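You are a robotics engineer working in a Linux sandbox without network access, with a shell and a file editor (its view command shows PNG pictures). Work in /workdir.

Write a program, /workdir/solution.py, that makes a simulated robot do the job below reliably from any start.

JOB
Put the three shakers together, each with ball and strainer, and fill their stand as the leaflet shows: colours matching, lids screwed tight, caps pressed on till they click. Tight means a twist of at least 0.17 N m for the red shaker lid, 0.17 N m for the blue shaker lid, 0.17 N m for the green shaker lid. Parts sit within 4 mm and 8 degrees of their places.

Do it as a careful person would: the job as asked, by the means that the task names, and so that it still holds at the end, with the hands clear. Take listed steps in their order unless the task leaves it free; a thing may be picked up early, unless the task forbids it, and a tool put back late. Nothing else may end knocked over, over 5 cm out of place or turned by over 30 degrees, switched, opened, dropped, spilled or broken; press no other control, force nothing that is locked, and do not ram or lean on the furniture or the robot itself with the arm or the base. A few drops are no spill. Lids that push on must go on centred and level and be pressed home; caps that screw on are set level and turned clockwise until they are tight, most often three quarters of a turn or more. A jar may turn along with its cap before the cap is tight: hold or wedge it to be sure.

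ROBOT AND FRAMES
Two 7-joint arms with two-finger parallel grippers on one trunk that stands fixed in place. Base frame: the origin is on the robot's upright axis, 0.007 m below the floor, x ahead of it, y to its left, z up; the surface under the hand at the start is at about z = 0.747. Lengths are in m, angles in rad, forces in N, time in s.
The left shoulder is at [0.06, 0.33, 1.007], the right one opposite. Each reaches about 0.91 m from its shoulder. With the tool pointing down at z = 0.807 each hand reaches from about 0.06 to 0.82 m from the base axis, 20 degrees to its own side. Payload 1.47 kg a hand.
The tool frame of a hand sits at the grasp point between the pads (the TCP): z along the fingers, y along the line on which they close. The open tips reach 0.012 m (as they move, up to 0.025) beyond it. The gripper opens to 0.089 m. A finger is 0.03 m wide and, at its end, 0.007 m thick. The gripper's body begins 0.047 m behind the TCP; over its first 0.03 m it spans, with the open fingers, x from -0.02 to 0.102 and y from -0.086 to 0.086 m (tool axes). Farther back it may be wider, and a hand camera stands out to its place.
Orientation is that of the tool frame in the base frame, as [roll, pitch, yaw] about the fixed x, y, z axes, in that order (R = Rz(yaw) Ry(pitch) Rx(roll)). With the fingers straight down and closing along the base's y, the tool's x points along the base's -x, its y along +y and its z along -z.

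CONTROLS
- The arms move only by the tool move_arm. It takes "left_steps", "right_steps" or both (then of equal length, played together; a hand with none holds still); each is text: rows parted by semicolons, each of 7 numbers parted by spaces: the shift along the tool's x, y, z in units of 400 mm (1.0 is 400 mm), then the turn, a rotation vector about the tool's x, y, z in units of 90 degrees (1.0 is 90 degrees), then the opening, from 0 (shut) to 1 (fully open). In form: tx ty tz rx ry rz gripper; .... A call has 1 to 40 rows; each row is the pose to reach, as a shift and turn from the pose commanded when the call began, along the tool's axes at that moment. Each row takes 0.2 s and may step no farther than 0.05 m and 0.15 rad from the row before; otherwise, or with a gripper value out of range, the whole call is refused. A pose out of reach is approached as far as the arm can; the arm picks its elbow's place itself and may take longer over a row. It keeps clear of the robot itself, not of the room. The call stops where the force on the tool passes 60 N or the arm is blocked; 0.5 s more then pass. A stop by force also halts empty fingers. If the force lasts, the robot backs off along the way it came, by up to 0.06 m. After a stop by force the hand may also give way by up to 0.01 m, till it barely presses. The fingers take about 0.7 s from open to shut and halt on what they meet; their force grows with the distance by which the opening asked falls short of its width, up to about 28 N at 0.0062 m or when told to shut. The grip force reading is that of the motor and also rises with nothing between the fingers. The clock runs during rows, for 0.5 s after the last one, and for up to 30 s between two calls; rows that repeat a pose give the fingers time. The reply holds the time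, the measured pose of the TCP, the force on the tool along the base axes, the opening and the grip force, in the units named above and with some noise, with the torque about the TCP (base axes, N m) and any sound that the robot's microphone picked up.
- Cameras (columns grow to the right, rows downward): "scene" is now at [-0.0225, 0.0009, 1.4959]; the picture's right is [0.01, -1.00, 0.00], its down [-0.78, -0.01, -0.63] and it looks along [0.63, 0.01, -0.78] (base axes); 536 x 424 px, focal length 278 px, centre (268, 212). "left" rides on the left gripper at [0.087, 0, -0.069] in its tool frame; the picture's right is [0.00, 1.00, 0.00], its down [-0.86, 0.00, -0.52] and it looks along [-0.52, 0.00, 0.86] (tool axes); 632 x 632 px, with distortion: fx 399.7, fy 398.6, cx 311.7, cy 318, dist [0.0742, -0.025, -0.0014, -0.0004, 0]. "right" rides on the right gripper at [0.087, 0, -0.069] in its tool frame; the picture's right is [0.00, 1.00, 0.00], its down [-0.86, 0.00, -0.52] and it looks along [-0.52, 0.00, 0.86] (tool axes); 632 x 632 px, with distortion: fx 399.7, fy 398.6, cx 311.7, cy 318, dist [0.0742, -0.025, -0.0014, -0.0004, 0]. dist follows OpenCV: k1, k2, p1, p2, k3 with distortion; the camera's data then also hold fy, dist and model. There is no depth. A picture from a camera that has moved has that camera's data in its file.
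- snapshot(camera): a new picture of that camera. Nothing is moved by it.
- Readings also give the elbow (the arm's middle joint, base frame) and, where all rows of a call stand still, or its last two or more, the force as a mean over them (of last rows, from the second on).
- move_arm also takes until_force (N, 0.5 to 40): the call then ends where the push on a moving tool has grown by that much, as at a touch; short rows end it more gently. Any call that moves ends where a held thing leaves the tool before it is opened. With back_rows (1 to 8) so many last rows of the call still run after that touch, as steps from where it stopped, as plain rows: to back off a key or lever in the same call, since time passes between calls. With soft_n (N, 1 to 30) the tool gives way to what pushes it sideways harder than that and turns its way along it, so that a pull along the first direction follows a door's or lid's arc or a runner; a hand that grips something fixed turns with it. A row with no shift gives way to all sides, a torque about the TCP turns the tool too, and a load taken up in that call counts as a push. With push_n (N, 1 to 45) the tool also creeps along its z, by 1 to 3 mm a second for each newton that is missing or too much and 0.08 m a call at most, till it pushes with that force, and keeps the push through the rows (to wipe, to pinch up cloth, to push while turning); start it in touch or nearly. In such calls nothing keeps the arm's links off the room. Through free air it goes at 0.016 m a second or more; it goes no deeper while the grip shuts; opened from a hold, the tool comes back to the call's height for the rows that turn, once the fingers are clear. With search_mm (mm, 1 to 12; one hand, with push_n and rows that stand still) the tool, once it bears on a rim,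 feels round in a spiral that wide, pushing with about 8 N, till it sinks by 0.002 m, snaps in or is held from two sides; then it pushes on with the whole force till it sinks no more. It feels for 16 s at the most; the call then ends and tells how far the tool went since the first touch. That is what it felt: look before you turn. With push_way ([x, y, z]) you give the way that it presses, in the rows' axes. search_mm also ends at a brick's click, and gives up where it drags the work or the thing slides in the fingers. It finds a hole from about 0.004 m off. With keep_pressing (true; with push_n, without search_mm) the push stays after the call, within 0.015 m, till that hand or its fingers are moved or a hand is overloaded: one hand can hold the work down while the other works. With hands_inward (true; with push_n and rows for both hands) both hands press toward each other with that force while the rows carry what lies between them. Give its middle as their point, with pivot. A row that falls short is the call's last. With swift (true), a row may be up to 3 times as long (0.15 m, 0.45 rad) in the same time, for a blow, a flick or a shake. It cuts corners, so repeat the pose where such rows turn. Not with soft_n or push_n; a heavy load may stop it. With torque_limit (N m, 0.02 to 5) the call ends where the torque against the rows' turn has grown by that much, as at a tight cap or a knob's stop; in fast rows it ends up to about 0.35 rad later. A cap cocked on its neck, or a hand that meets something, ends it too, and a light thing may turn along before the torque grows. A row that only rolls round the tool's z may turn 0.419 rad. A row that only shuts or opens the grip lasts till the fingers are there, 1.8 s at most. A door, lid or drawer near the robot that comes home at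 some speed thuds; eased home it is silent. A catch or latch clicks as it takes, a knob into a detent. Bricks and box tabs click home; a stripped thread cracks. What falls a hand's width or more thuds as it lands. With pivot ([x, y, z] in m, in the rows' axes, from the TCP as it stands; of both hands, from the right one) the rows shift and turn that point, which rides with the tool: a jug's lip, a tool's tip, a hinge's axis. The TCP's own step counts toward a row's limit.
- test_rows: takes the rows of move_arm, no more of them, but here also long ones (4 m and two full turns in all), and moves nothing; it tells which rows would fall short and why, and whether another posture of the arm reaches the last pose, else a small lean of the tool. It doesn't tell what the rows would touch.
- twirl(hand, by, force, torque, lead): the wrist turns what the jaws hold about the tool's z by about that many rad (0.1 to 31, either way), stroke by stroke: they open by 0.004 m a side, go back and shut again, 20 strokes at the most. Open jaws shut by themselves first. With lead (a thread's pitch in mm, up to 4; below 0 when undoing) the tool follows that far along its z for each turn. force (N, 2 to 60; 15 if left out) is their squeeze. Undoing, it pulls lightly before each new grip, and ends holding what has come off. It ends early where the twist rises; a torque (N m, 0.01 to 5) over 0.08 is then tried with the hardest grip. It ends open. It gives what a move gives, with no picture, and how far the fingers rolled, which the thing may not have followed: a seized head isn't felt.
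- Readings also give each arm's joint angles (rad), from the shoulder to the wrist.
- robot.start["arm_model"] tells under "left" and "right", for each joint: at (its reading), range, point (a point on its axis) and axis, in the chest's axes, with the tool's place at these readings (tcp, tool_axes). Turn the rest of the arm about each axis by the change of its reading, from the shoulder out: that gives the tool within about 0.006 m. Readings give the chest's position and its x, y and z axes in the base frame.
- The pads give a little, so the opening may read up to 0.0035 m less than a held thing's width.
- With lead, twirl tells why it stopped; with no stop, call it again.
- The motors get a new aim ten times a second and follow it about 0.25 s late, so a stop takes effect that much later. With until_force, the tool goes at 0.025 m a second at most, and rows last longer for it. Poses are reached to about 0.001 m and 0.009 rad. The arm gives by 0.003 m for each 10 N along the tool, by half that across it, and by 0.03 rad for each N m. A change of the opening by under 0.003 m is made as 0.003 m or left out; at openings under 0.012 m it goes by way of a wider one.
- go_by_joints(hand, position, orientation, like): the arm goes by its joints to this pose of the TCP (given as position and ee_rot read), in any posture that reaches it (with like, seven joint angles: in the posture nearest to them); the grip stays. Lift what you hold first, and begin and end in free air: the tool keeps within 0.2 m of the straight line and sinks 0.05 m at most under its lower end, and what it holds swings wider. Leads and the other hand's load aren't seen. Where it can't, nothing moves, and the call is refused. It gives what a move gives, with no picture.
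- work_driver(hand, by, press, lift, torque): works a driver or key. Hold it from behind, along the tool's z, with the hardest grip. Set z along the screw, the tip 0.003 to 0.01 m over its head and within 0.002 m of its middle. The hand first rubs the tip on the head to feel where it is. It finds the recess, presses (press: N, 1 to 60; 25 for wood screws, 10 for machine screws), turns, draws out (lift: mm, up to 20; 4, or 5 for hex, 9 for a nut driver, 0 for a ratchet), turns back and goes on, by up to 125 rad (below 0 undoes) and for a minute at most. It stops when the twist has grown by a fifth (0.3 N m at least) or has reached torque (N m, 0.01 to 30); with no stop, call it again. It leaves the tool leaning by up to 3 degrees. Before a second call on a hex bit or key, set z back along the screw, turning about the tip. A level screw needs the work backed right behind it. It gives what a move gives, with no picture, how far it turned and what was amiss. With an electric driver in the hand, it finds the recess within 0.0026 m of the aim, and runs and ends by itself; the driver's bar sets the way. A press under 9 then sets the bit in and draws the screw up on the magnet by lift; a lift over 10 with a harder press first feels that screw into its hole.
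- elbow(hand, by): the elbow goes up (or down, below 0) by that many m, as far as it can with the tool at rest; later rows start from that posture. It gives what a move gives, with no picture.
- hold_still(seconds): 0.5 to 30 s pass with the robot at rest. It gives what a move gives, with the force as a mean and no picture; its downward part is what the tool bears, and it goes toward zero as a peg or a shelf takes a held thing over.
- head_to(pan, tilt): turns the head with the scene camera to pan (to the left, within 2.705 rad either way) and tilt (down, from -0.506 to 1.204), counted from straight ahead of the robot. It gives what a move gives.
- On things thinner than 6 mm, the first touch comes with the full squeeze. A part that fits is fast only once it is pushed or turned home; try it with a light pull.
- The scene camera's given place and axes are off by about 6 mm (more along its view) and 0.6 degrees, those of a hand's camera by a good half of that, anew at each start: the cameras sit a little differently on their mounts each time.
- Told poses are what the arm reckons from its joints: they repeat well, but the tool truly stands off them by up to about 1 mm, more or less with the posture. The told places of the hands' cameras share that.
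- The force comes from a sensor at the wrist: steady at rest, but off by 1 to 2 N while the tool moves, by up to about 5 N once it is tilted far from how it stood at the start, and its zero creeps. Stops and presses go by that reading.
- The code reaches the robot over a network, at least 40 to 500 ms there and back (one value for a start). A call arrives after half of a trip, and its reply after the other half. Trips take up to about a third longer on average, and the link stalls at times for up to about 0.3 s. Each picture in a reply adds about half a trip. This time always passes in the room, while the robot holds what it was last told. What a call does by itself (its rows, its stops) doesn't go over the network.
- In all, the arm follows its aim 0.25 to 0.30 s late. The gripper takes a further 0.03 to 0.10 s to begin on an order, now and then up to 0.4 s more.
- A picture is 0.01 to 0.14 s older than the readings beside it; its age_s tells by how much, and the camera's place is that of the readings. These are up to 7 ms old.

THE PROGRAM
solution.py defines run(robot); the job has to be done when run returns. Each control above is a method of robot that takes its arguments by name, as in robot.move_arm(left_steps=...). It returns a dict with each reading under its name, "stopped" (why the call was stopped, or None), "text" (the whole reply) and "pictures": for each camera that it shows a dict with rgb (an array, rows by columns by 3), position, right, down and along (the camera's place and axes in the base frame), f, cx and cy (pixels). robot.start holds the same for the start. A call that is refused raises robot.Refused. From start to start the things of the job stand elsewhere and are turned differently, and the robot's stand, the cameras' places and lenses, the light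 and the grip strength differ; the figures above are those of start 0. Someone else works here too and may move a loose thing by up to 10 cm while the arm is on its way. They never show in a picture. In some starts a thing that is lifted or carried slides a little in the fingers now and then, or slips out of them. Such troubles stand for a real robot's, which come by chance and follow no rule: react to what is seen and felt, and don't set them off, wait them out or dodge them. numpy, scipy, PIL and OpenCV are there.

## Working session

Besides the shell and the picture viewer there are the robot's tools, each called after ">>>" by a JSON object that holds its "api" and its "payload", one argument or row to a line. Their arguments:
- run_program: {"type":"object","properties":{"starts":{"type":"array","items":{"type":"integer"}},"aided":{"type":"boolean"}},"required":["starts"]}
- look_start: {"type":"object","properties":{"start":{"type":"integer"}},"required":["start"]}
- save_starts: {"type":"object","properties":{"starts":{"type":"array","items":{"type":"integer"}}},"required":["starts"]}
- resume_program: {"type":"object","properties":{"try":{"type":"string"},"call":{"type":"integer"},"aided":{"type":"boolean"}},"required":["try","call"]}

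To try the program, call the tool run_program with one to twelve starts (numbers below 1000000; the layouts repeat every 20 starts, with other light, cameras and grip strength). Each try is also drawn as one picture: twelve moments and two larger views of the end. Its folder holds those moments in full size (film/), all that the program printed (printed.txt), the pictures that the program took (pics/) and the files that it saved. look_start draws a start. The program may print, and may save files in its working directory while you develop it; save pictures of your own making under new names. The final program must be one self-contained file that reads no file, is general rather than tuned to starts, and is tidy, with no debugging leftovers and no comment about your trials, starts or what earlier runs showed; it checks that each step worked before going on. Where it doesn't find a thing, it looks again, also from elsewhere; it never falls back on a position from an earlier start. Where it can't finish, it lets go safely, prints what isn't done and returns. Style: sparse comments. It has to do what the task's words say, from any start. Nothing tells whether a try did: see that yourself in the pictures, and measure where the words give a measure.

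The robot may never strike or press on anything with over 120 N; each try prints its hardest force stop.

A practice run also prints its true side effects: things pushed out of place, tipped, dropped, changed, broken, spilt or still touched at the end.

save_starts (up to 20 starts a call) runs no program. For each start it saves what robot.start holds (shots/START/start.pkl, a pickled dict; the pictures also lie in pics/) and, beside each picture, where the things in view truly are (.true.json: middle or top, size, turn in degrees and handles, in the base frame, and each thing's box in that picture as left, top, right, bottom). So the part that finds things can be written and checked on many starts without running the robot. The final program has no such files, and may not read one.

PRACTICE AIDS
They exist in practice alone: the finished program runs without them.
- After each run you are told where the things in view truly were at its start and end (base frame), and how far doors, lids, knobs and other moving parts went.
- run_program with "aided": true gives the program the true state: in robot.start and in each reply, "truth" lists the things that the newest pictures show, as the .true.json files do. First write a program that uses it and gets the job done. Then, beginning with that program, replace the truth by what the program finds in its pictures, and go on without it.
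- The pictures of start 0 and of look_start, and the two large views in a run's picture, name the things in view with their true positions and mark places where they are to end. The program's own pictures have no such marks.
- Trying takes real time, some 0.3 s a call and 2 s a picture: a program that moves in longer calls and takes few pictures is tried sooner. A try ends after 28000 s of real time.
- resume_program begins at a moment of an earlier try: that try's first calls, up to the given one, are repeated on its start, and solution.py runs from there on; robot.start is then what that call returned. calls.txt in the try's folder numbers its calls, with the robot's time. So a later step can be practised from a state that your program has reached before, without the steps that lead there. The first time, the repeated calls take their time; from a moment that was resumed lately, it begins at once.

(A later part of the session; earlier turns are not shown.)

```bash
cd /workdir && cat src/e_job.py
```

```text
@dataclass
class Choice:
    hand: Hand
    tilt: float
    yaw_from: float
    yaw_to: float


@dataclass
class Hold:
    """A grip on a cup from the side, and the things that have to make room for screwing its lid on."""
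    hand: Hand
    pose: Pose
    blocking: list


class Mover:
    """Looks at things and carries them about."""

    def __init__(self, robot):
        self.link = Link(robot)
        self.hands = [Hand(self.link, name) for name in SIDES]
        self.table = Table()
        self.tried = []

    def other(self, hand):
        return self.hands[hand is self.hands[0]]

    def wake(self):
        for hand in self.hands:
            raised = hand.pose.shifted(UP * (hand.home.place[2] - hand.pose.place[2]))
            hand.go(raised, raised, replace(hand.home, yaw=raised.yaw / 2), hand.home)
            hand.unwind()

    def park(self, hand):
        if hand.pose is not hand.home:
            if hand.follow(hand.route(hand.home, self.table.besides(hand.load))) or not self.link.reply["stopped"]:
                hand.unwind()
            if gap(hand.pose.place, hand.home.place) > 0.2:
                raise Trouble(f"the {hand.name} arm doesn't get out of the way")

    def travel(self, hand, pose):
        if self.other(hand).opening:
            self.park(self.other(hand))
        for _ in range(2):
            if hand.follow(hand.route(pose, self.table.besides(hand.load))):
                return
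            if self.link.reply["stopped"]:
                break
            if hand.twisted:
                self.park(hand)
        raise Trouble(f"the {hand.name} arm fell short")

    def rise(self, hand, height=HOVER):
        hand.follow([hand.within_reach(hand.pose.shifted(UP * height))], step=0.015)

    def survey(self, *doubtful):
        views = []
        for shift in ((0, 0, 0), (0.06, 0.07, -0.02), (-0.06, -0.09, -0.02)):
            for hand in self.hands:
                self.park(hand)
                hand.opening = OPEN
                for x, y, z, yaw, tilt in SURVEY:
                    eye = (np.array([x, y, z]) + shift) * (1, hand.side, 1)
                    with suppress(Trouble):
                        self.travel(hand, hand.within_reach(eye_pose(eye, yaw * hand.side, tilt)))
                    views.append(hand.look())
                self.park(hand)
            try:
                if self.table.area is not None:
                    return self.table.take_stock(views, doubtful)
                return self.table.discover(views, View(self.link.picture("scene"), Camera()))
            except Trouble as trouble:
                print(f"{trouble}; looking again")
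        raise Trouble("not every part could be found")

    def sight(self, view, thing):
        """Notes where the thing is now and tells how far off it was."""
        before = thing.foot
        if not self.table.confirm([view], thing):
            raise Trouble(f"the {thing} is not where it was")
        return gap(before, thing.foot)

    def choose(self, thing, base, obstacles=None, wary=True):
        """The best hand and grip to take the thing to its seat on the base, if there is any."""
        obstacles = [other for other in obstacles or self.table.things if other is not thing]
        unknown = self.table.unknown(thing) if wary else []
        around_thing = [other for other in obstacles + unknown if other.kind in BOXES or gap(other.foot, thing.foot) > 0.012]
        around_seat = [other for other in obstacles if other.kind in BOXES or other is not base]
        least, best = 10.0, None
        for tilt, hand in product([t for t in TILTS if t <= (1.0 if thing.fallen else MOST_TILT[thing.kind])], self.hands):
            cost = 0.5 * self.tried.count((hand, tilt))
            if thing.fallen:
                cost_to, yaw_to = 2 - 3 * abs(tilt - MID_TILT) + 0.5 * (tilt > MID_TILT), None
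            else:
                cost += 1.5 * abs(tilt) + 0.3 * (tilt < 0)
                cost_to, yaw_to = hand.best_yaw(seated(thing, base), tilt, LET_GO, around_seat, least - cost)
            cost_from, yaw_from = hand.best_yaw(thing, tilt, GAPE, around_thing, least - cost - cost_to)
            if cost + cost_to + cost_from < least:
                least, best = cost + cost_to + cost_from, Choice(hand, tilt, yaw_from, yaw_to)
        return self.choose(thing, base, obstacles, False) if unknown and not best else best

    def can_sink(self, hand, drop):
        """Whether the arm, as it is posed now, can sink by the drop without touching anything."""
        links, margin = hand.links - UP * drop, 0.016 - 0.001 * len(self.tried)
        room = min(links[:, 2].min() - self.table.floor, *(thing.distance(links).min() - margin for thing in self.table.things))
        if room < 0.065: dev_say(hand, f"   ! arm room {room:.3f} {hand.reading('joint angles')}")  #DEV
        return room > LINK_RADIUS + 0.004

    def grasp(self, hand, thing, yaw, tilt, grip=None):
        width = (grip or thing.grip)[0]
        hover = 3 * HOVER if grip is SIDE_GRIP or self.table.unknown(thing) else HOVER
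        if hand.twisted or grip is SIDE_GRIP:
            self.park(hand)
        hand.opening = width + GAPE
        self.travel(hand, grip_pose(thing, yaw, tilt, grip).shifted(UP * hover))
        if grip is SIDE_GRIP:
            hand.raise_elbow(self.table.floor + 0.4)
        self.sight(hand.look(), thing)
        for drop in np.arange(hover, 0.001, -HOVER):
            if not self.can_sink(hand, drop):
                raise Moved(f"the {hand.name} arm has no room")
            if hand.lower(grip_pose(thing, yaw, tilt, grip).shifted(UP * (drop - HOVER))) > 0.004:
                raise Trouble(f"something is in the way at the {thing}")
        from_above = thing.foot
        if self.sight(hand.look(), thing) > (0.008 if thing.kind == "ball" else 0.002):
            hand.go(grip_pose(thing, yaw, tilt, grip))
        else:
            thing.foot = from_above
        if abs(hand.jaws(0) - width) > 0.004:
            raise Trouble(f"the fingers missed the {thing}")
        place, axes = hand.tool
        thing.foot = thing.foot + axes[:, 1] * ((place - thing.middle) @ axes[:, 1])
        if thing.kind != "ball":
            self.table.confirm([hand.look()], thing)

    def check_load(self, hand, view, least):
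        """Notes where the load sits now, if it has slid in the fingers by more than the least."""
        thing = hand.load
        if thing.kind not in ("ball", "strainer"):
            fits = [fit([view], replace(thing, foot=thing.foot - UP * slide), SLIDING, 0.006, frame=hand.tool[1])
                    for slide in (0, 0.008, 0.016, 0.024)]
            seen, share = max(fits, key=lambda result: result[1] + 0.18 * (result is fits[0]))
            dev_held(hand, thing, seen, share)  #DEV
            if share > SURE and max(np.linalg.norm(seen.at(z) - thing.at(z)) for z in (0, thing.height)) > least:
                thing.put(seen)
                hand.take(thing)

    def set_down(self, hand, base, yaw):
        """Lines the load up over its seat and lowers it until it sits, trying other ways if it catches on a rim."""
        thing = hand.load
        entry = 0.0 if base.kind == thing.kind else base.at(base.height)[2] - seated(thing, base).foot[2]
        beyond = 0.0 if thing.kind == "ball" and entry else 0.006

        def over_seat(height, ahead=0.0, aside=0.0, dip=0.0):
            return hand.carrying(seated(thing, base).foot + turn(UP * yaw) @ (ahead, aside, height), yaw, dip)

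        for attempt, (ahead, aside) in enumerate(NUDGES if entry else NUDGES[:2]):
            self.travel(hand, over_seat(entry + 0.02, -0.05 * (base.kind != "stand" and entry > 0)))
            view = hand.look()
            self.check_load(hand, view, 0.0045 if thing.height > 0.1 and not attempt else 0.0022)
            if entry:
                self.sight(view, base)
            hand.go(*(over_seat(entry + height, ahead, aside) for height in (0.02, 0.02, 0.009)), step=0.015)
            if entry and (thing.kind == "lid" or (attempt and thing.radius > 0.02)):
                pull = 1 if thing.kind == "lid" else -1
                path = [over_seat(entry + height, ahead + pull * shift, aside, dip) for height, shift, dip in np.repeat(HOOK, 2, axis=0)]
                hand.follow(path, step=0.002, swing=0.04, until_force=3)
            above = hand.lower(over_seat(-beyond, ahead, aside), 0.002) - beyond
            dev_say(hand, f"   set above {above * 1000:.1f}")  #DEV
            if above < (0.5 * entry or 0.009):
                return
            hand.go(over_seat(entry + 0.02, ahead, aside))
        raise Trouble(f"the {thing} doesn't go into its place")

    def let_go(self, hand):
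        narrow, hand.load = hand.reading("width") < 0.02, None
        hand.jaws(hand.reading("width") + (0.007 if narrow else LET_GO))
        self.rise(hand)

    def check_seat(self, hand, thing, base):
        seat = seated(thing, base)
        thing.put(seat)
        if thing.kind == "ball" and base.kind == "cup":
            self.travel(hand, hand.within_reach(eye_pose(base.at(0.3), hand.pose.yaw, max(hand.pose.tilt, 0.45))))
            wire = wire_in(hand.look(), base)
            dev_say(hand, f"   wire {wire:.2f}")  #DEV
            if wire < 0.08:
                raise Trouble(f"the ball is not in the {base}")
        elif base.kind != "shaker":
            if not self.table.confirm([hand.look()], thing, FREE if thing.colour in COLOURS and thing.kind != "cap" else STANDING):
                raise Trouble(f"the {thing} is not in its place")
            if thing.lean > 0.12 or gap(thing.foot, seat.foot) > 0.009 or thing.foot[2] - seat.foot[2] > 0.006:
                raise Moved(f"the {thing} sits askew")
            thing.foot, thing.axes = np.array([*thing.middle[:2], seat.foot[2]]), seat.axes

    def transfer(self, thing, base):
        """Takes the thing to its seat on the base, by way of a free place if no single grip will do."""
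        self.arrange(thing, lambda place: self.choose(place, base, self.table.besides(thing)))
        choice = self.choose(thing, base)
        if choice is None:
            raise Moved(f"the {thing} is hard to get at")
        hand = choice.hand
        dev_say(hand, f"{thing} {thing.foot.round(3)[:2]} -> {base} {seated(thing, base).foot.round(3)[:2]} {hand.name} t{choice.tilt} y{choice.yaw_from:.1f} {choice.yaw_to:.1f}")  #DEV
        self.tried.append((hand, choice.tilt))
        self.grasp(hand, thing, choice.yaw_from, choice.tilt)
        hand.take(thing)
        self.rise(hand, 3 * HOVER if self.table.unknown(thing) else HOVER)
        self.set_down(hand, base, choice.yaw_to)
        self.let_go(hand)
        self.check_seat(hand, thing, base)
        thing.fast = thing.kind == "cap" and "snap" in hand.heard
        self.tried.clear()

    def arrange(self, thing, suits):
        """Moves the thing to a free place that suits, unless its own does."""
        if not suits(thing):
            self.unblock(thing)
            for place in self.table.free_places(thing):
                if suits(place) and self.choose(thing, place):
                    return self.transfer(thing, place)
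            raise Trouble(f"there is no room to handle the {thing}")

    def unblock(self, thing):
        """Moves away the neighbours that keep the hands from the thing."""
        if self.choose(thing, thing):
            return
        near = [other for other in self.table.besides(thing) if self.table.is_loose(other) and gap(other.foot, thing.middle) < 0.3]
        movable = [other for other in near if not other.fallen and self.choose(other, other)]
        choice = self.choose(thing, thing, self.table.besides(*movable))
        if choice is None:
            raise Trouble(f"the {thing} can't be gripped where it is")
        room = partial(choice.hand.clearance, grip_pose(thing, choice.yaw_from, choice.tilt), thing.grip[0] + GAPE)
        for other in movable:
            if room([other]) < 0.01:
                self.arrange(other, lambda at: room([at]) > 0.03)
        raise Moved(f"the {thing} was hemmed in")

    def put_aside(self, hand):
        """Puts the load on a free place: on its foot if the hand can tilt nearly far enough, else on its side."""
        thing, upright = hand.load, hand.carrying(UP, 0).tilt
        places = self.table.free_places(thing)
        self.rise(hand, 2 * HOVER)
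        for budget, span in product((0.4, 10.0), (0.7, 0.5, 0.25)):
            span += 4 * thing.grip[1]
            lean = np.clip(upright, MID_TILT - span, MID_TILT + span) - upright
            if 0.7 < abs(lean) < np.pi / 2 and thing.kind != "strainer":
                lean = np.sign(lean) * np.pi / 2
            below = replace(thing, foot=np.zeros(3), axes=turn((0, lean, 0))).bottom
            for place in places:
                yaw = hand.best_yaw(place, upright + lean, GAPE, self.table.besides(thing), budget)[1]
                if yaw is not None:
                    pose = hand.carrying(place.foot - UP * (below + 0.006), yaw, lean)
                    self.travel(hand, hand.within_reach(Pose(place.at(0.22), yaw, min(hand.pose.tilt, pose.tilt))))
                    self.travel(hand, pose.shifted(UP * HOVER))
                    if self.can_sink(hand, HOVER):
                        hand.lower(pose, 0.002)
                        dev_say(hand, f"   aside {place.foot[:2]} y{yaw:.1f} t{pose.tilt:.2f} lean {lean:.2f} above {(hand.tool[0] - pose.place)[2] * 1000 - 6:.1f}")  #DEV
                        return self.let_go(hand)
        raise Trouble(f"there is no room to put the {thing} down")

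    def stand_up(self, thing):
        """Turns a fallen thing towards upright, as far as one grip allows."""
        while thing.kind == "cup" and thing.contents:
            self.table.unpack(thing)
        self.unblock(thing)
        choice = self.choose(thing, thing)
        hand = choice.hand
        dev_say(hand, f"stand up {thing} {thing.middle.round(3)} lean {thing.lean:.2f} {hand.name} t{choice.tilt} y{choice.yaw_from:.1f}")  #DEV
        self.tried.append((hand, choice.tilt))
        self.grasp(hand, thing, choice.yaw_from, choice.tilt)
        if thing.kind == "cap" and thing.lean < 2 and choice.tilt < MID_TILT:
            view, twin = hand.look(), thing.moved(HALF_TURN)
            dev_say(hand, f"   twin {weigh([view], twin, TURNING)[0]:.0f} {weigh([view], thing, TURNING)[0]:.0f}")  #DEV
            if weigh([view], twin, TURNING)[0] > weigh([view], thing, TURNING)[0]:
                thing.put(twin)
                return self.let_go(hand)
        hand.take(thing)
        self.put_aside(hand)
        self.tried.clear()
        self.survey(thing)

    def free_hands(self):
        """Puts down what the hands hold and takes them out of the way."""
        for hand in sorted(self.hands, key=lambda hand: hand.pose.tilt):
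            if hand.load:
                with suppress(Trouble):
                    self.put_aside(hand)
            if hand.load:
                hand.lower(hand.pose.shifted(UP * (self.table.floor - hand.load.bottom)))
            if not hand.opening:
                self.let_go(hand)
            if hand.pose is not hand.home:
                self.rise(hand, max(0, self.table.floor + 0.24 - hand.pose.place[2]))
            self.park(hand)


class Job(Mover):
    """The leaflet's steps."""

    def place_stand(self):
        """Draws the stand nearer if a hole is out of reach, and takes out what its cups would bar."""
        table, stand = self.table, self.table.stand
        way = unit(np.array([-stand.foot[0], 0.1 - stand.foot[1], 0]))
        for pull in np.arange(0, 0.26, 0.02):
            if self.can_fill(replace(stand, foot=stand.foot + way * pull)):
                break
        else:
            raise Trouble("the stand is out of reach")
        if pull:
            lane = [replace(stand, foot=stand.foot + way * s) for s in np.linspace(0, pull + 0.02, 5)]
            for thing in filter(table.is_loose, table.things):
                if min(ghost.distance(thing.at(0.01)) for ghost in lane) < thing.radius + 0.008:
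                    self.arrange(thing, lambda at: min(ghost.distance(at.at(0.01)) for ghost in lane) > at.radius + 0.03)
            self.pull_stand(way * (pull + 0.02))
        cups = [seated(Thing("shaker", colour, None), stand) for colour in COLOURS]
        for thing in [thing for thing in table.things if table.is_loose(thing) and thing.kind != "cup"]:
            later = cups + [other for other in table.besides(thing) if other.kind != "cup"]
            self.arrange(thing, lambda at: self.choose(at, at, later))
        table.ready = True

    def can_fill(self, stand):
        shakers = [seated(Thing("shaker", colour, None), stand) for colour in COLOURS]
        fixed = [self.table.things[0], stand] + shakers
        loads = [seated(Thing("tub", "white", None), stand)] + shakers
        loads += [seated(Thing(kind, "white", None), shaker) for kind in ("strainer", "cap") for shaker in shakers]
        return all(self.choose(thing, thing, [other for other in fixed if gap(other.foot, thing.foot) > 0.012]) for thing in loads)

    def pull_stand(self, by):
        """Pinches the wall beside the nearest empty hole and slides the stand along."""
        stand, grips = self.table.stand, []
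        for (x, _), side, tilt, hand in product(HOLES.values(), (1, -1), (0.0, 0.25, 0.5), self.hands):
            ahead = stand.axes[:, 0] * np.sign(stand.axes[:, 0] @ (stand.foot - hand.shoulder))
            wall = replace(stand, foot=stand.world(np.array([x, side * 0.033, 0])))
            pose = grip_pose(wall, np.arctan2(ahead[1], ahead[0]), tilt)
            if hand.slack(pose.shifted(UP * HOVER)) > 0.01 and hand.clearance(pose, 0.046, self.table.besides(stand)) > 0.008:
                grips.append((tilt + 3 * wall.foot[0], hand, stand.local(wall.foot), pose))
        if not grips:
            raise Trouble("the stand can't be gripped")
        _, hand, wall, pose = min(grips, key=lambda grip: grip[0])
        hand.opening = 0.046
        self.travel(hand, pose.shifted(UP * HOVER))
        self.sight(hand.look(), stand)
        pose = grip_pose(replace(stand, foot=stand.world(wall)), pose.yaw, pose.tilt)
        gripped = hand.lower(pose) < 0.004 and abs(hand.jaws(0) - GRIPS["stand"][0]) < 0.005
        arrived = gripped and hand.follow([pose.shifted(by)], step=0.006, until_force=20)
        dev_say(hand, f"pull {by} {gripped} {arrived}")  #DEV
        stand.foot = stand.foot + (hand.pose.place - pose.place) * (1, 1, 0)
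        hand.jaws(0.04)
        self.rise(hand)
        self.sight(hand.look(), stand)
        if not arrived:
            raise Trouble("the stand didn't come along")

    def hold_at(self, place, others):
        """The best way to hold a cup at this place while the other hand turns its lid, if there is any."""
        holds, top = [], grip_pose(replace(place, kind="shaker"), 0, 0).shifted(UP * HOVER)
        close = [thing for thing in others if thing.distance(place.at(0.15)) < 0.085 or thing.distance(place.at(0.01)) < 0.045]
        for hand, yaw in product(self.hands, (1.57, 1.35, 1.8, 1.2, 2.0)):
            pose = grip_pose(place, -hand.side * yaw, np.pi / 2, SIDE_GRIP)
            flange = pose.place - 0.247 * pose.ahead
            bent = flange[0] > 0.3 and yaw + hand.side * hand.bearing(flange) > 1.2
            if bent and self.other(hand).slack(top) > 0.012 and hand.slack(pose) > 0.02:
                blocking = [thing for thing in others if thing in close or hand.clearance(pose, OPEN, [thing]) < 0.012]
                if all(map(self.table.is_loose, blocking)):
                    holds.append(Hold(hand, pose, blocking))
        return min(holds, key=lambda hold: len(hold.blocking) + 2 * self.tried.count((hold.hand, hold.pose.yaw)), default=None)

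    def make_room(self, place, hold):
        for thing in hold.blocking:
            self.arrange(thing, lambda at: hold.hand.clearance(hold.pose, OPEN, [at]) > 0.03 and gap(at.foot, place.foot) > 0.12)

    def take_out(self, cup):
        """Puts the cup on a cleared place where one hand can hold it and the other turn its lid."""
        options = []
        for place in self.table.free_places(cup, 0.0):
            nearby = [replace(place, foot=place.foot + (x, y, 0)) for x, y in ((0, 0), (0.004, 0.004), (0.004, -0.004), (-0.005, 0))]
            holds = list(takewhile(bool, (self.hold_at(near, self.table.besides(cup)) for near in nearby)))
            if len(holds) == len(nearby):
                options.append((max(len(hold.blocking) for hold in holds), place, holds[0]))
                if not options[-1][0]:
                    break
        if not options:
            raise Trouble("there is no room to screw a lid on")
        _, place, hold = min(options, key=lambda option: option[0])
        self.make_room(place, hold)
        self.transfer(cup, place)

    def add(self, kind, colour):
        vessel = self.table.vessel(colour)
        if kind == "lid" and not self.hold_at(vessel, self.table.besides(vessel)):
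            self.take_out(vessel)
        parts = sorted(self.table.get(kind, colour), key=lambda part: (gap(part.foot, vessel.foot) > 0.02, -part.foot[1]))
        part = next((part for part in parts if self.choose(part, vessel)), None) or next(
            (part for part in parts if self.choose(part, part)), parts[0])
        self.transfer(part, vessel)
        self.table.pack(vessel, part)

    def tighten(self, colour):
        """One hand holds the cup from the side while the other turns the lid."""
        shaker = self.table.vessel(colour)
        hold = self.hold_at(shaker, self.table.besides(shaker))
        if not hold:
            return self.take_out(shaker)
        self.make_room(shaker, hold)
        holder, hand = hold.hand, self.other(hold.hand)
        self.tried.append((holder, hold.pose.yaw))
        self.grasp(holder, shaker, hold.pose.yaw, np.pi / 2, SIDE_GRIP)
        dev_say(holder, f"holding {holder.name} yaw {hold.pose.yaw} q {holder.reading('joint angles')} elbow {holder.reading('elbow')}")  #DEV
        lid = seated(shaker.contents[-1], shaker)
        over = grip_pose(shaker, hand.bearing(shaker.foot), 0, SCREW_GRIP).shifted(UP * 0.04)
        hand.opening = SCREW_GRIP[0] + 0.016
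        self.travel(hand, over)
        if not self.table.confirm([hand.look()], lid, others=()):
            raise Trouble(f"the {lid} is not on its cup")
        grip = grip_pose(replace(shaker, foot=np.array([*lid.foot[:2], self.table.floor])), over.yaw + 1.0, 0, SCREW_GRIP)
        hand.go(grip.shifted(UP * 0.04))
        if hand.lower(grip) > 0.004:
            raise Trouble(f"something is in the way at the {lid}")
        tight = hand.screw(16, TIGHT)
        self.rise(hand)
        self.travel(hand, over)
        home = self.table.confirm([hand.look()], lid, others=()) and lid.foot[2] - self.table.floor < DRUMS["shaker"][1][1] + 0.0035
        dev_say(hand, f"   lid at {(lid.foot[2] - self.table.floor) * 1000:.1f}")  #DEV
        shaker.foot = np.array([*lid.foot[:2], self.table.floor])
        self.park(hand)
        holder.jaws(OPEN)
        self.rise(holder, 0.13)
        if not (tight and home):
            raise Moved(f"the {lid} is not tight yet")
        shaker.kind, shaker.contents[-1].fast = "shaker", True
        self.tried.clear()

    def press_cap(self, colour):
        """Presses on the cap with the shut finger tips until it clicks."""
        shaker = self.table.vessel(colour)
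        cap = shaker.contents[-1]
        choice = self.choose(seated(cap, shaker), shaker)
        if choice is None:
            raise Trouble(f"the {cap} is out of reach")
        hand, pose = choice.hand, Pose(UP, choice.yaw_from, 1.3 * choice.tilt)
        tip = pose.axes @ (-0.015 * np.sign(pose.tilt), 0, tip_length(0))
        hand.opening, hand.heard = OPEN, ""
        self.travel(hand, hand.within_reach(replace(pose, place=shaker.at(shaker.height + HOVER) - tip)))
        self.sight(hand.look(), shaker)
        pose.place = shaker.at(shaker.height) - tip
        hand.jaws(0.001)
        hand.go(pose.shifted(UP * 0.012), step=0.015)
        above = hand.lower(pose.shifted(-UP * 0.006), 0.002) - 0.006
        dev_say(hand, f"   cap top {above * 1000:.1f} t{pose.tilt}")  #DEV
        for force, deeper in ((15, 0), (30, 0), (45, 0), (40, 0.012)):
            if above < 0.007 and not cap.fast:
                hand.play([hand.pose] * 8, push_n=force, push_way=(-UP @ pose.axes).tolist())
                if deeper:
                    hand.play([hand.pose.shifted(-UP * deeper)] * 4)
                dev_say(hand, f"   press {force} {(hand.tool[0][2] - pose.place[2]) * 1000:.1f}", True)  #DEV
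                cap.fast = "snap" in hand.heard
        self.rise(hand)
        if not cap.fast and above < -0.002:
            self.table.unpack(shaker)
            raise Trouble(f"the {cap} is not on its spout")
        if not cap.fast:
            raise Moved(f"the {cap} didn't click")

    def steps(self):
        """Each step as (name, whether it is done, how to do it)."""
        table = self.table
        vessels, tub = [table.vessel(colour) for colour in COLOURS], table.get("tub")[0]

        def adding(kind, vessel):
            return f"{vessel.colour} shaker's {kind}", len(vessel.contents) > FILLING.index(kind), partial(self.add, kind, vessel.colour)

        def is_fast(kind, vessel):
            return any(part.fast for part in vessel.contents if part.kind == kind)

        fallen = [thing for thing in table.things if table.is_loose(thing) and thing.fallen]
        for thing in sorted(fallen, key=lambda thing: not self.choose(thing, thing)):
            yield f"{thing} upright", False, partial(self.stand_up, thing)
        yield "stand within reach", table.ready, self.place_stand
        for cup in sorted(vessels, key=lambda cup: -cup.foot[0]):
            yield f"{cup.colour} cup in the stand", table.in_its_hole(cup) or len(cup.contents) > 1, partial(self.transfer, cup, table.stand)
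        for kind, cup in product(("ball", "strainer"), vessels):
            yield adding(kind, cup)
        for shaker in vessels:
            yield adding("lid", shaker)
            yield f"{shaker.colour} lid tight", is_fast("lid", shaker), partial(self.tighten, shaker.colour)
            yield f"{shaker.colour} shaker in the stand", table.in_its_hole(shaker), partial(self.transfer, shaker, table.stand)
        for shaker in vessels:
            yield adding("cap", shaker)
            yield f"{shaker.colour} cap clicked", is_fast("cap", shaker), partial(self.press_cap, shaker.colour)
        yield "tub in the stand", table.in_its_hole(tub), partial(self.transfer, tub, table.stand)

    def left_to_do(self):
        return {name: action for name, done, action in self.steps() if not done}

    def work(self):
        """Does the first open step until none is left. After trouble, and at the end, it looks over the whole table."""
        attempts, looked = Counter(), True
        while (todo := self.left_to_do()) or not looked:
            name, action = next(iter(todo.items()), ("last look", self.survey))
            attempts[name] += 1
            if attempts[name] > 8:
                raise Trouble(f"the step '{name}' keeps failing")
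            try:
                action()
                looked = not todo
            except Trouble as trouble:
                print(f"{name}: {trouble}")
                if not todo:
                    raise
                if not isinstance(trouble, Moved) or any(hand.load for hand in self.hands):
                    self.free_hands()
                    self.survey()


def run(robot):
    job = Job(robot)
    dev_start(job)  #DEV
    try:
        job.wake()
        job.survey()
        job.work()
        print("All three shakers and the tub are in the stand.")
    except Trouble as trouble:
        with suppress(Trouble):
            job.free_hands()
        undone = "the whole job" if job.table.area is None else ", ".join(job.left_to_do()) or "the last check"
        print(f"Stopped because {trouble}. Not done: {undone}.")
```

```bash
cd /workdir && cat src/a_model.py src/d_table.py
```

```text
"""Puts the three shakers together and fills their stand, in the order of the leaflet."""
from collections import Counter
from contextlib import suppress
from dataclasses import dataclass, field, replace
from functools import cache, partial
from itertools import product, takewhile

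import cv2
import numpy as np
from scipy.spatial.transform import Rotation

UP = np.array([0.0, 0.0, 1.0])
COLOURS = ("red", "blue", "green")
SIDES = {"left": 1, "right": -1}
OPEN = 0.0887
CAMERA = np.array([0.087, 0.0, -0.069])
FINGER_EDGES = (((0.0151, 0.0507, 0.0101), (0.0151, 0.0467, 0.0101), 7),
                ((0.011, 0.04444, 0.0102), (-0.011, 0.04444, 0.0102), 13),
                ((-0.0148, 0.0446, 0.006), (-0.0148, 0.0446, -0.02), 13))

# Round parts are stacks of drums (radius, bottom, top); rings are edges (radius, height) on top,
# with a negative radius where the material lies outside.
DRUMS = {
    "cup": ((0.024, 0.0, 0.141), (0.02625, 0.141, 0.155)),
    "ball": ((0.0172, 0.0, 0.0344),),
    "strainer": ((0.0225, 0.0, 0.003), (0.006, 0.003, 0.021)),
    "lid": ((0.0298, 0.0, 0.026), (0.0095, 0.026, 0.042)),
    "cap": ((0.0131, 0.0, 0.018),),
    "tub": ((0.026, 0.0, 0.068), (0.027, 0.068, 0.084)),
    "loose shaker": ((0.024, 0.0, 0.148), (0.0298, 0.148, 0.174), (0.0095, 0.174, 0.19)),
    "shaker": ((0.024, 0.0, 0.142), (0.0298, 0.142, 0.168), (0.0095, 0.168, 0.184)),
    "capped shaker": ((0.024, 0.0, 0.142), (0.0298, 0.142, 0.168), (0.0131, 0.168, 0.188)),
}
RINGS = {
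    "cup": ((-0.0235, 0.155), (-0.0212, 0.142), (0.0212, 0.004)),
    "strainer": ((-0.01965, 0.003),),
    "lid": ((-0.0077, 0.042),),
    "loose shaker": ((-0.0077, 0.19),),
    "shaker": ((-0.0077, 0.184),),
    "tub": ((0.027, 0.084),),
}
UNDER_RINGS = {"strainer": -0.01965, "lid": -0.0273, "cap": -0.0105, "tub": 0.026}
TUB_BAND = ((0.026, 0.04, -1), (0.027, 0.068, 1))
# The leans at which a part comes to rest after a fall.
RESTS = {"cup": (1.56,), "strainer": (0, 2.35, 3.14), "lid": (0, 1.57, 2.49, 3.14), "cap": (0, 1.57, 3.14), "tub": (1.56,),
         "loose shaker": (1.53,), "shaker": (1.53,)}
BOXES = {"stand": (0.178, 0.045, 0.032), "leaflet": (0.212, 0.15, 0.26)}
LEAFLET_LEAN = 1.047
HOLES = {"red": (-0.135, 0.0253), "blue": (-0.045, 0.0253), "green": (0.045, 0.0253), "white": (0.135, 0.0273)}
HOLE_FLOOR = 0.008
BORE, BEVEL = 0.0215, 0.002
FILLING = ("ball", "strainer", "lid", "cap")
STAGES = ("cup", "cup", "cup", "loose shaker", "capped shaker")

# Width between the pads, height of the grip and how far the finger tips reach past the part's axis.
GRIPS = {
    "cup": (0.0515, 0.147, 0.02),
    "ball": (0.0344, 0.0, 0.012),
    "strainer": (0.0121, 0.0, 0.012),
    "lid": (0.0593, 0.017, 0.012),
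    "cap": (0.0267, 0.014, 0.012),
    "tub": (0.054, 0.076, 0.018),
    "loose shaker": (0.0593, 0.162, 0.018),
    "shaker": (0.0593, 0.156, 0.018),
    "stand": (0.024, 0.026, 0.012),
}
RIM_GRIP = (0.045, 0.0015, 0.008)
SIDE_GRIP = (0.0471, 0.08, 0.016)
SCREW_GRIP = (0.0593, 0.156, 0.011)
SEATS = {"ball": 0.154, "strainer": 0.142, "lid": 0.148, "cap": 0.172}
TILTS = (0.0, 0.2, -0.25, 0.4, 0.6, 0.8, 1.0, 1.2)
MID_TILT = 0.35
MOST_TILT = {"cup": 1.2, "ball": 1.0, "strainer": 0.8, "lid": 0.8, "cap": 0.6, "tub": 1.0, "loose shaker": 1.0, "shaker": 1.0}
GAPE, LET_GO = 0.024, 0.012
PITCH, TIGHT = 0.004, 0.4
FINGER_ROOM, LINK_RADIUS = 0.0055, 0.042
HOVER = 0.045
NUDGES = ((0, 0), (0, 0), (0.0018, 0), (-0.0018, 0), (0, 0.0015), (0, -0.0015))
# Height over the rim, shift and lean of a part that dips one side past the rim, is drawn against it and levels out.
HOOK = ((0.009, -0.003, 0.15), (0.0015, -0.003, 0.15), (0.0015, 0.002, 0.15), (-0.003, 0.002, 0.0), (-0.003, 0.0, 0.0))
REST = (0.0, -0.68, -0.38, 2.2, -0.24, 1.59, -0.34)

# How far a fit may shift and turn a thing, and the share of an outline that proves it.
STANDING = (0.01, 0.01, 0.001, 0, 0, 0)
TURNING = (0.01, 0.01, 0, 0, 0, 0.1)
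SLIDING = (0.003, 0, 0.003, 0, 0.1, 0)
FREE = (0.003, 0.003, 0.003, 0.1, 0.1, 0)
TUMBLING = (0.01, 0.01, 0.002, 0.03, 0.03, 0.3)
HALF_TURN = np.array([0, 0, 0, 0, 0, np.pi])
SURE = 0.35

# Camera places, yaws and tilts from which the left hand looks over the table; the right one mirrors them.
SURVEY = ((0.38, 0.42, 1.15, 0, 0.54), (0.58, 0.44, 1.15, 0, 0.54), (0.77, 0.4, 1.16, 0, 0.65),
          (0.76, 0.13, 1.16, -0.2, 0.65), (0.56, 0.12, 1.15, -0.2, 0.54), (0.38, 0.13, 1.15, -0.2, 0.54),
          (0.5, 0.08, 1.13, -1.9, 0.3), (0.6, 0.3, 1.11, 1.2, 0.25), (0.58, 0.28, 1.33, 0, 0.6))
LOG = []  #DEV


class Trouble(Exception):
    """A step went wrong; it may be tried again."""


class Moved(Trouble):
    """A thing was found at a new place; the step has to be planned again."""


def unit(v):
    return v / np.maximum(np.linalg.norm(v, axis=-1, keepdims=True), 1e-12)


def turn(rotvec):
    return cv2.Rodrigues(np.asarray(rotvec, float))[0]


def gap(a, b):
    return float(np.hypot(a[0] - b[0], a[1] - b[1]))


def wrap(angle):
    return (angle + np.pi) % (2 * np.pi) - np.pi


def circle(radius, z, start=0.0, end=2 * np.pi, n=49):
    a = np.linspace(start, end, n)
    return np.stack([abs(radius) * np.cos(a), radius * np.sin(a), np.full(n, z)], -1)


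def corners(xs, ys, zs):
    return np.array([(x, y, z) for x in xs for y in ys for z in zs])


def tip_length(width):
    """How far the finger tips stand beyond the TCP at this opening."""
    return np.sqrt(0.055 ** 2 - (width / 2 - 0.0089) ** 2) - 0.030


@dataclass(eq=False)
class Thing:
    kind: str
    colour: str
    foot: np.ndarray
    axes: np.ndarray = field(default_factory=lambda: np.eye(3))
    contents: tuple = ()
    fast: bool = False

    def __str__(self):
        return f"{self.colour} {self.kind}" if self.colour in COLOURS else self.kind

    @property
    def height(self):
        return BOXES[self.kind][2] if self.kind in BOXES else DRUMS[self.kind][-1][2]

    @property
    def radius(self):
        return np.hypot(*BOXES[self.kind][:2]) if self.kind in BOXES else max(d[0] for d in DRUMS[self.kind])

    @property
    def lean(self):
        return np.arccos(np.clip(self.axes[2, 2], -1, 1))

    @property
    def fallen(self):
        return self.lean > 0.4

    @property
    def grip(self):
        return RIM_GRIP if self.kind == "strainer" and self.fallen else GRIPS[self.kind]

    @property
    def middle(self):
        return self.at(self.height / 2)

    @property
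    def bottom(self):
        drums = DRUMS.get(self.kind, ((0, 0, 0),))
        return self.foot[2] + min(z * self.axes[2, 2] - r * np.hypot(*self.axes[2, :2]) for r, *ends in drums for z in ends)

    def at(self, height):
        return self.foot + height * self.axes[:, 2]

    def world(self, points):
        return points @ self.axes.T + self.foot

    def local(self, points):
        return (points - self.foot) @ self.axes

    def moved(self, step):
        """The thing shifted by step[:3] and turned about its middle by step[3:]."""
        axes = turn(step[3:]) @ self.axes
        return replace(self, foot=self.middle + step[:3] - axes[:, 2] * self.height / 2, axes=axes)

    def put(self, like):
        self.foot, self.axes = like.foot, like.axes

    def skin(self):
        """Points all over the thing, from the top down."""
        if self.kind in BOXES:
            a, b, h = BOXES[self.kind]
            return self.world(corners(np.linspace(-a, a, 19), np.linspace(-b, b, 6), np.linspace(h, 0, 2 + int(h / 0.02))))
        return self.world(np.vstack([circle(r, z, n=11) for r, z0, z1 in DRUMS[self.kind][::-1]
                                     for z in np.linspace(z1, z0, 2 + int((z1 - z0) / 0.03))]))

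    def distance(self, points):
        q = self.local(points)
        if self.kind in BOXES:
            a, b, h = BOXES[self.kind]
            parts = [np.abs(q - UP * h / 2) - (a, b, h / 2)]
        elif self.kind == "ball":
            return np.linalg.norm(points - self.middle, axis=-1) - self.radius
        else:
            out = np.hypot(q[..., 0], q[..., 1])
            parts = [np.stack([out - r, np.abs(q[..., 2] - (z0 + z1) / 2) - (z1 - z0) / 2], -1)
                     for r, z0, z1 in DRUMS[self.kind]]
        return np.min([np.linalg.norm(np.maximum(d, 0), axis=-1) + np.minimum(d.max(-1), 0) for d in parts], axis=0)

    def hides(self, points, eye, margin):
        """Which of the points lie behind this thing, seen from the eye."""
        hidden = np.zeros(len(points), bool)
        q = self.local(points)
        way = self.local(eye) - q
        if self.kind in BOXES:
            a, b, h = BOXES[self.kind]
            walls = np.array([(-a, -b, 0), (a, b, h)]) + [[-margin], [margin]]
            t0, t1 = np.sort((walls[:, None] - q) / (way + 1e-12), axis=0)
            return np.maximum(t0.max(1), 0) < np.minimum(t1.min(1), 1)
        rise = np.where(np.abs(way[:, 2]) < 1e-9, 1e-9, way[:, 2])
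        nearest = -(q[:, :2] * way[:, :2]).sum(1) / ((way[:, :2] ** 2).sum(1) + 1e-12)
        for r, z0, z1 in DRUMS.get(self.kind, ()):
            t0, t1 = np.clip(np.sort([(z0 - margin - q[:, 2]) / rise, (z1 + margin - q[:, 2]) / rise], axis=0), 0, 1)
            closest = q[:, :2] + np.clip(nearest, t0, t1)[:, None] * way[:, :2]
            hidden |= (t1 > t0) & (np.linalg.norm(closest, axis=1) < r + margin)
        if self.kind == "cup":
            at_mouth = q + way * ((self.height - q[:, 2]) / rise)[:, None]
            hidden &= np.maximum(np.hypot(*at_mouth.T[:2]), np.hypot(*q.T[:2])) > BORE
        return hidden

    def outline(self, eye):
        """Lines (points in the thing's frame, ink) that run anticlockwise round the ink."""
        eye = self.local(eye)
        if self.kind in BOXES:
            a, b, h = BOXES[self.kind]
            ends = [(a, b, h), (-a, b, h), (-a, -b, h), (a, -b, h)]
            lines = [(np.linspace(ends[i - 1], ends[i], 30), self.colour) for i in range(4)]
            if self.kind == "leaflet":
                return lines
            shows = (eye[0] < a, eye[1] < b, eye[0] > -a, eye[1] > -b)
            rims = [(circle(-r, h) + (x, 0, 0), "white") for x, r in HOLES.values()]
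            return [line for line, shown in zip(lines, shows) if shown] + rims
        if self.kind == "ball":
            way = eye - UP * self.radius
            sine = self.radius / np.linalg.norm(way)
            across = unit(np.cross(way, (0.6, 0.8, 0.0)))
            frame = np.array([across, np.cross(unit(way), across), unit(way)])
            return [(circle(self.radius * np.sqrt(1 - sine ** 2), self.radius * sine) @ frame + UP * self.radius, "wire")]
        facing, away = np.arctan2(eye[1], eye[0]), np.hypot(eye[0], eye[1])
        lines = [circle(r, z) for r, z in RINGS.get(self.kind, ())[:3 - len(self.contents)] if eye[2] > z + 0.01]
        under = [(circle(-UNDER_RINGS[self.kind], 0), "white")] if unit(eye)[2] < -0.25 and self.kind in UNDER_RINGS else []
        drums = () if self.kind == "tub" and self.lean < 0.5 else DRUMS[self.kind]
        if self.kind == "tub":
            lines += [circle(r, z, facing - way, facing + way, 21) for r, z, way in TUB_BAND]
        for i, (r, z0, z1) in enumerate(drums):
            if r < self.radius / 2 and not (self.fallen and abs(unit(eye)[2]) < 0.4):
                continue
            half = np.arccos(min(1.0, r / max(away, 1e-9)))
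            near, far = (facing - half, facing + half), (facing + half, facing + 2 * np.pi - half)
            top = circle(r, z1, *(far if eye[2] > z1 else near[::-1]), n=33)
            bottom = circle(r, z0, *far[::-1], n=33) if eye[2] < z0 else circle(r, z0, *near, n=21)
            if r == DRUMS["lid"][0][0]:
                outward = unit(top * (1, 1, 0))
                top += BEVEL * (UP - outward) * np.clip(0.5 - 3 * (unit(eye - top) * (outward + UP)).sum(1), 0, 1)[:, None]
            if (i + 1 == len(drums) or drums[i + 1][0] < r) and (half > 0.3 or eye[2] > z1):
                lines.append(top)
            if half > 0.3:
                n = 3 + int((z1 - z0) / 0.008)
                lines += [np.linspace(top[-1], bottom[0], n), np.linspace(bottom[-1], top[0], n)]
            if i == 0 and (half > 0.3 or eye[2] < z0):
                lines.append(bottom)
        return [(line, self.colour) for line in lines] + under


class Fingers(Thing):
    """A hand's own open fingers, at the pose of its tool."""
    height = 0.0

    def hides(self, points, eye, margin):
        return np.zeros(len(points), bool)

    def outline(self, eye):
        lines = [np.linspace(a, b, n) for a, b, n in FINGER_EDGES]
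        return [(line, "black") for line in lines] + [(line[::-1] * (1, -1, 1), "black") for line in lines]



def seated(thing, base):
    """The thing as it would sit in the stand, on a cup, or at the place of a stand-in of its own kind."""
    if base.kind == "stand":
        foot = base.world(np.array([HOLES[thing.colour][0], 0, HOLE_FLOOR]))
    else:
        foot = base.at(0 if base.kind == thing.kind else SEATS[thing.kind])
    return Thing(thing.kind, thing.colour, foot)


class Table:
    """The things on the table, each where it was last seen."""

    def __init__(self):
        self.floor = 0.745
        self.things, self.lookalikes = [], []
        self.area = None
        self.ready = False

    def get(self, kind, colour=None):
        return [thing for thing in self.things if thing.kind == kind and thing.colour in (colour, "white", "wire", "wood")]

    def vessel(self, colour):
        return next(thing for thing in self.things if thing.colour == colour and thing.height > 0.1)

    def pack(self, vessel, part):
        self.things.remove(part)
        vessel.contents += (part,)
        vessel.kind = STAGES[len(vessel.contents)]

    def unpack(self, vessel):
        self.things.append(seated(vessel.contents[-1], vessel))
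        vessel.contents = vessel.contents[:-1]
        vessel.kind = "shaker" if vessel.kind == "capped shaker" else "cup"

    def besides(self, *some):
        return [thing for thing in self.things if thing not in some]

    @property
    def stand(self):
        return self.get("stand")[0]

    def in_stand(self, thing):
        return self.stand.distance(thing.at(0.01)) < 0

    def in_its_hole(self, thing):
        return np.linalg.norm(thing.foot - seated(thing, self.stand).foot) < 0.008 and thing.lean < 0.1

    def is_loose(self, thing):
        return thing.kind in DRUMS and not self.in_stand(thing)

    def unknown(self, thing):
        """A block that stands for what may lie beyond a part that has strayed far to a side."""
        if abs(thing.foot[1]) < 0.3 or cv2.pointPolygonTest(self.area, tuple(thing.foot[:2]), True) > -0.11:
            return []
        return [Thing("stand", "wood", thing.foot + (0, np.sign(thing.foot[1]) * (thing.radius + 0.058), 0.05))]

    def free_places(self, thing, least=0.02):
        """The thing as it would stand at the free places among the parts, roomy and handy ones first."""
        feet = corners(np.arange(0.3, 0.85, 0.02), np.arange(-0.6, 0.6, 0.02), [self.floor])
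        feet = feet[[cv2.pointPolygonTest(self.area, (x, y), False) > 0 for x, y, _ in feet]]
        room = np.min([other.distance(feet + UP * 0.002) for other in self.besides(thing)], axis=0) - thing.radius
        cost = np.linalg.norm(feet[:, :2] - (0.5, 0.0), axis=1) + 6 * np.maximum(0, 0.06 - room)
        return [Thing(thing.kind, thing.colour, feet[i]) for i in np.argsort(cost) if room[i] > least]

    def discover(self, views, overview):
        """Finds all things for the first time, and with them the table's height and the cameras' errors."""
        balance_colours(views, self.floor)
        self.things = [spot_leaflet(overview, self.floor), spot_stand(views, self.floor)]
        if None in self.things:
            raise Trouble("the stand or the leaflet is not to be seen")
        kit = [(kind, colour) for kind in ("cup", "lid", "cap") for colour in COLOURS] + [("tub", "white")] + [("strainer", "white")] * 3
        self.search(views, [Thing(*part, None) for part in kit], roughly=True)
        if calibrate(views, self.things) > 0.8:
            raise Trouble("the views don't agree")
        self.floor = self.stand.foot[2]
        self.things[0] = fit(views + [overview], self.things[0], TURNING, 0.015, self.things[1:])[0]
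        self.take_stock(views)
        self.search(views, [Thing("ball", "wire", None) for _ in COLOURS], roughly=True)
        hits = [hit for view in views for hit in spot(view, "ball", self.floor)]
        self.lookalikes = [thing for score, thing in agree(views, hits, self.things) if score > 0.2]
        feet = np.vstack([thing.foot for thing in self.things[1:]] + [self.stand.skin()])
        self.area = cv2.convexHull(feet[:, :2].astype(np.float32))

    def confirm(self, views, thing, spread=STANDING, others=None, least=SURE):
        """Looks for a thing at its last place and, if it is there, notes the place anew."""
        spread = TURNING if thing.kind == "stand" or thing.fallen else spread
        others = self.besides(thing) if others is None else others
        seen, share = fit(views, thing, spread, 0.004, others)
        if share < 0.75:
            seen, share = max((seen, share), fit(views, thing, spread, 0.012, others), key=lambda result: result[1])
        dev_seen(views, thing, seen, share)  #DEV
        if share > least:
            thing.put(seen)
        return share > least

    def take_stock(self, views, doubtful=()):
        stand = self.stand
        if not self.confirm(views, stand):
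            riders = [(thing, stand.local(thing.foot)) for thing in self.things[2:] if self.in_stand(thing)]
            stand.put(spot_stand(views, self.floor) or stand)
            if not self.confirm(views, stand):
                raise Trouble("the stand is not to be seen")
            for thing, place in riders:
                thing.foot = stand.world(place)
        loose = list(filter(self.is_loose, self.things))
        doubtful = [thing for thing in loose if thing in doubtful or thing.bottom > self.floor + 0.004]
        self.search(views, [thing for thing in self.things[2:] if thing in doubtful
                            or not self.confirm(views, thing, least=0.6 if thing in loose and thing.kind in RESTS else SURE)])

    def search(self, views, missing, roughly=False):
        """Finds things wherever and however they lie; a rough search only finds those that stand on the table."""
        known = self.besides(*missing)

        @cache
        def hits(kind, level):
            return [hit for view in views for hit in spot(view, kind, level, roughly)]

        for thing in missing:
            family = "cup" if thing.kind in ("lid", "cap") else thing.kind
            on_stand = [] if roughly else [hit for hit in hits(family, self.floor + self.stand.height) if self.stand.distance(hit[1].foot) < 0.002]
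            rated = agree(views, [hit for hit in hits(family, self.floor) + on_stand if str(hit[1]) == str(thing)], known + self.lookalikes)
            rated = [(score, seen) for score, seen in rated if score > 0.27 and (roughly or gap(seen.foot, thing.foot) < 0.65)][:2]
            if thing.kind in RESTS and not roughly:
                poses = [replace(thing, foot=seen.foot, axes=seen.axes) for _, seen in rated]
                rated = [weigh(views, pose, TUMBLING, known) for pose in (*poses, *spot_fallen(views, thing, self.floor, known))]
            score, seen = max((hit for hit in rated if hit[1].bottom > self.floor - 0.005), key=lambda hit: hit[0], default=(0, None))
            dev_found(thing, rated, roughly)  #DEV
            if score > 0:
                level = seen.bottom if seen.bottom > self.floor + 0.005 else self.floor
                thing.put(seen if seen.fallen else Thing(thing.kind, thing.colour, np.array([*seen.middle[:2], level])))
                known.append(thing)
        self.things += [thing for thing in known if thing not in self.things]
        for thing in missing:
            if thing not in known:
                raise Trouble(f"the {thing} is not to be seen")
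```

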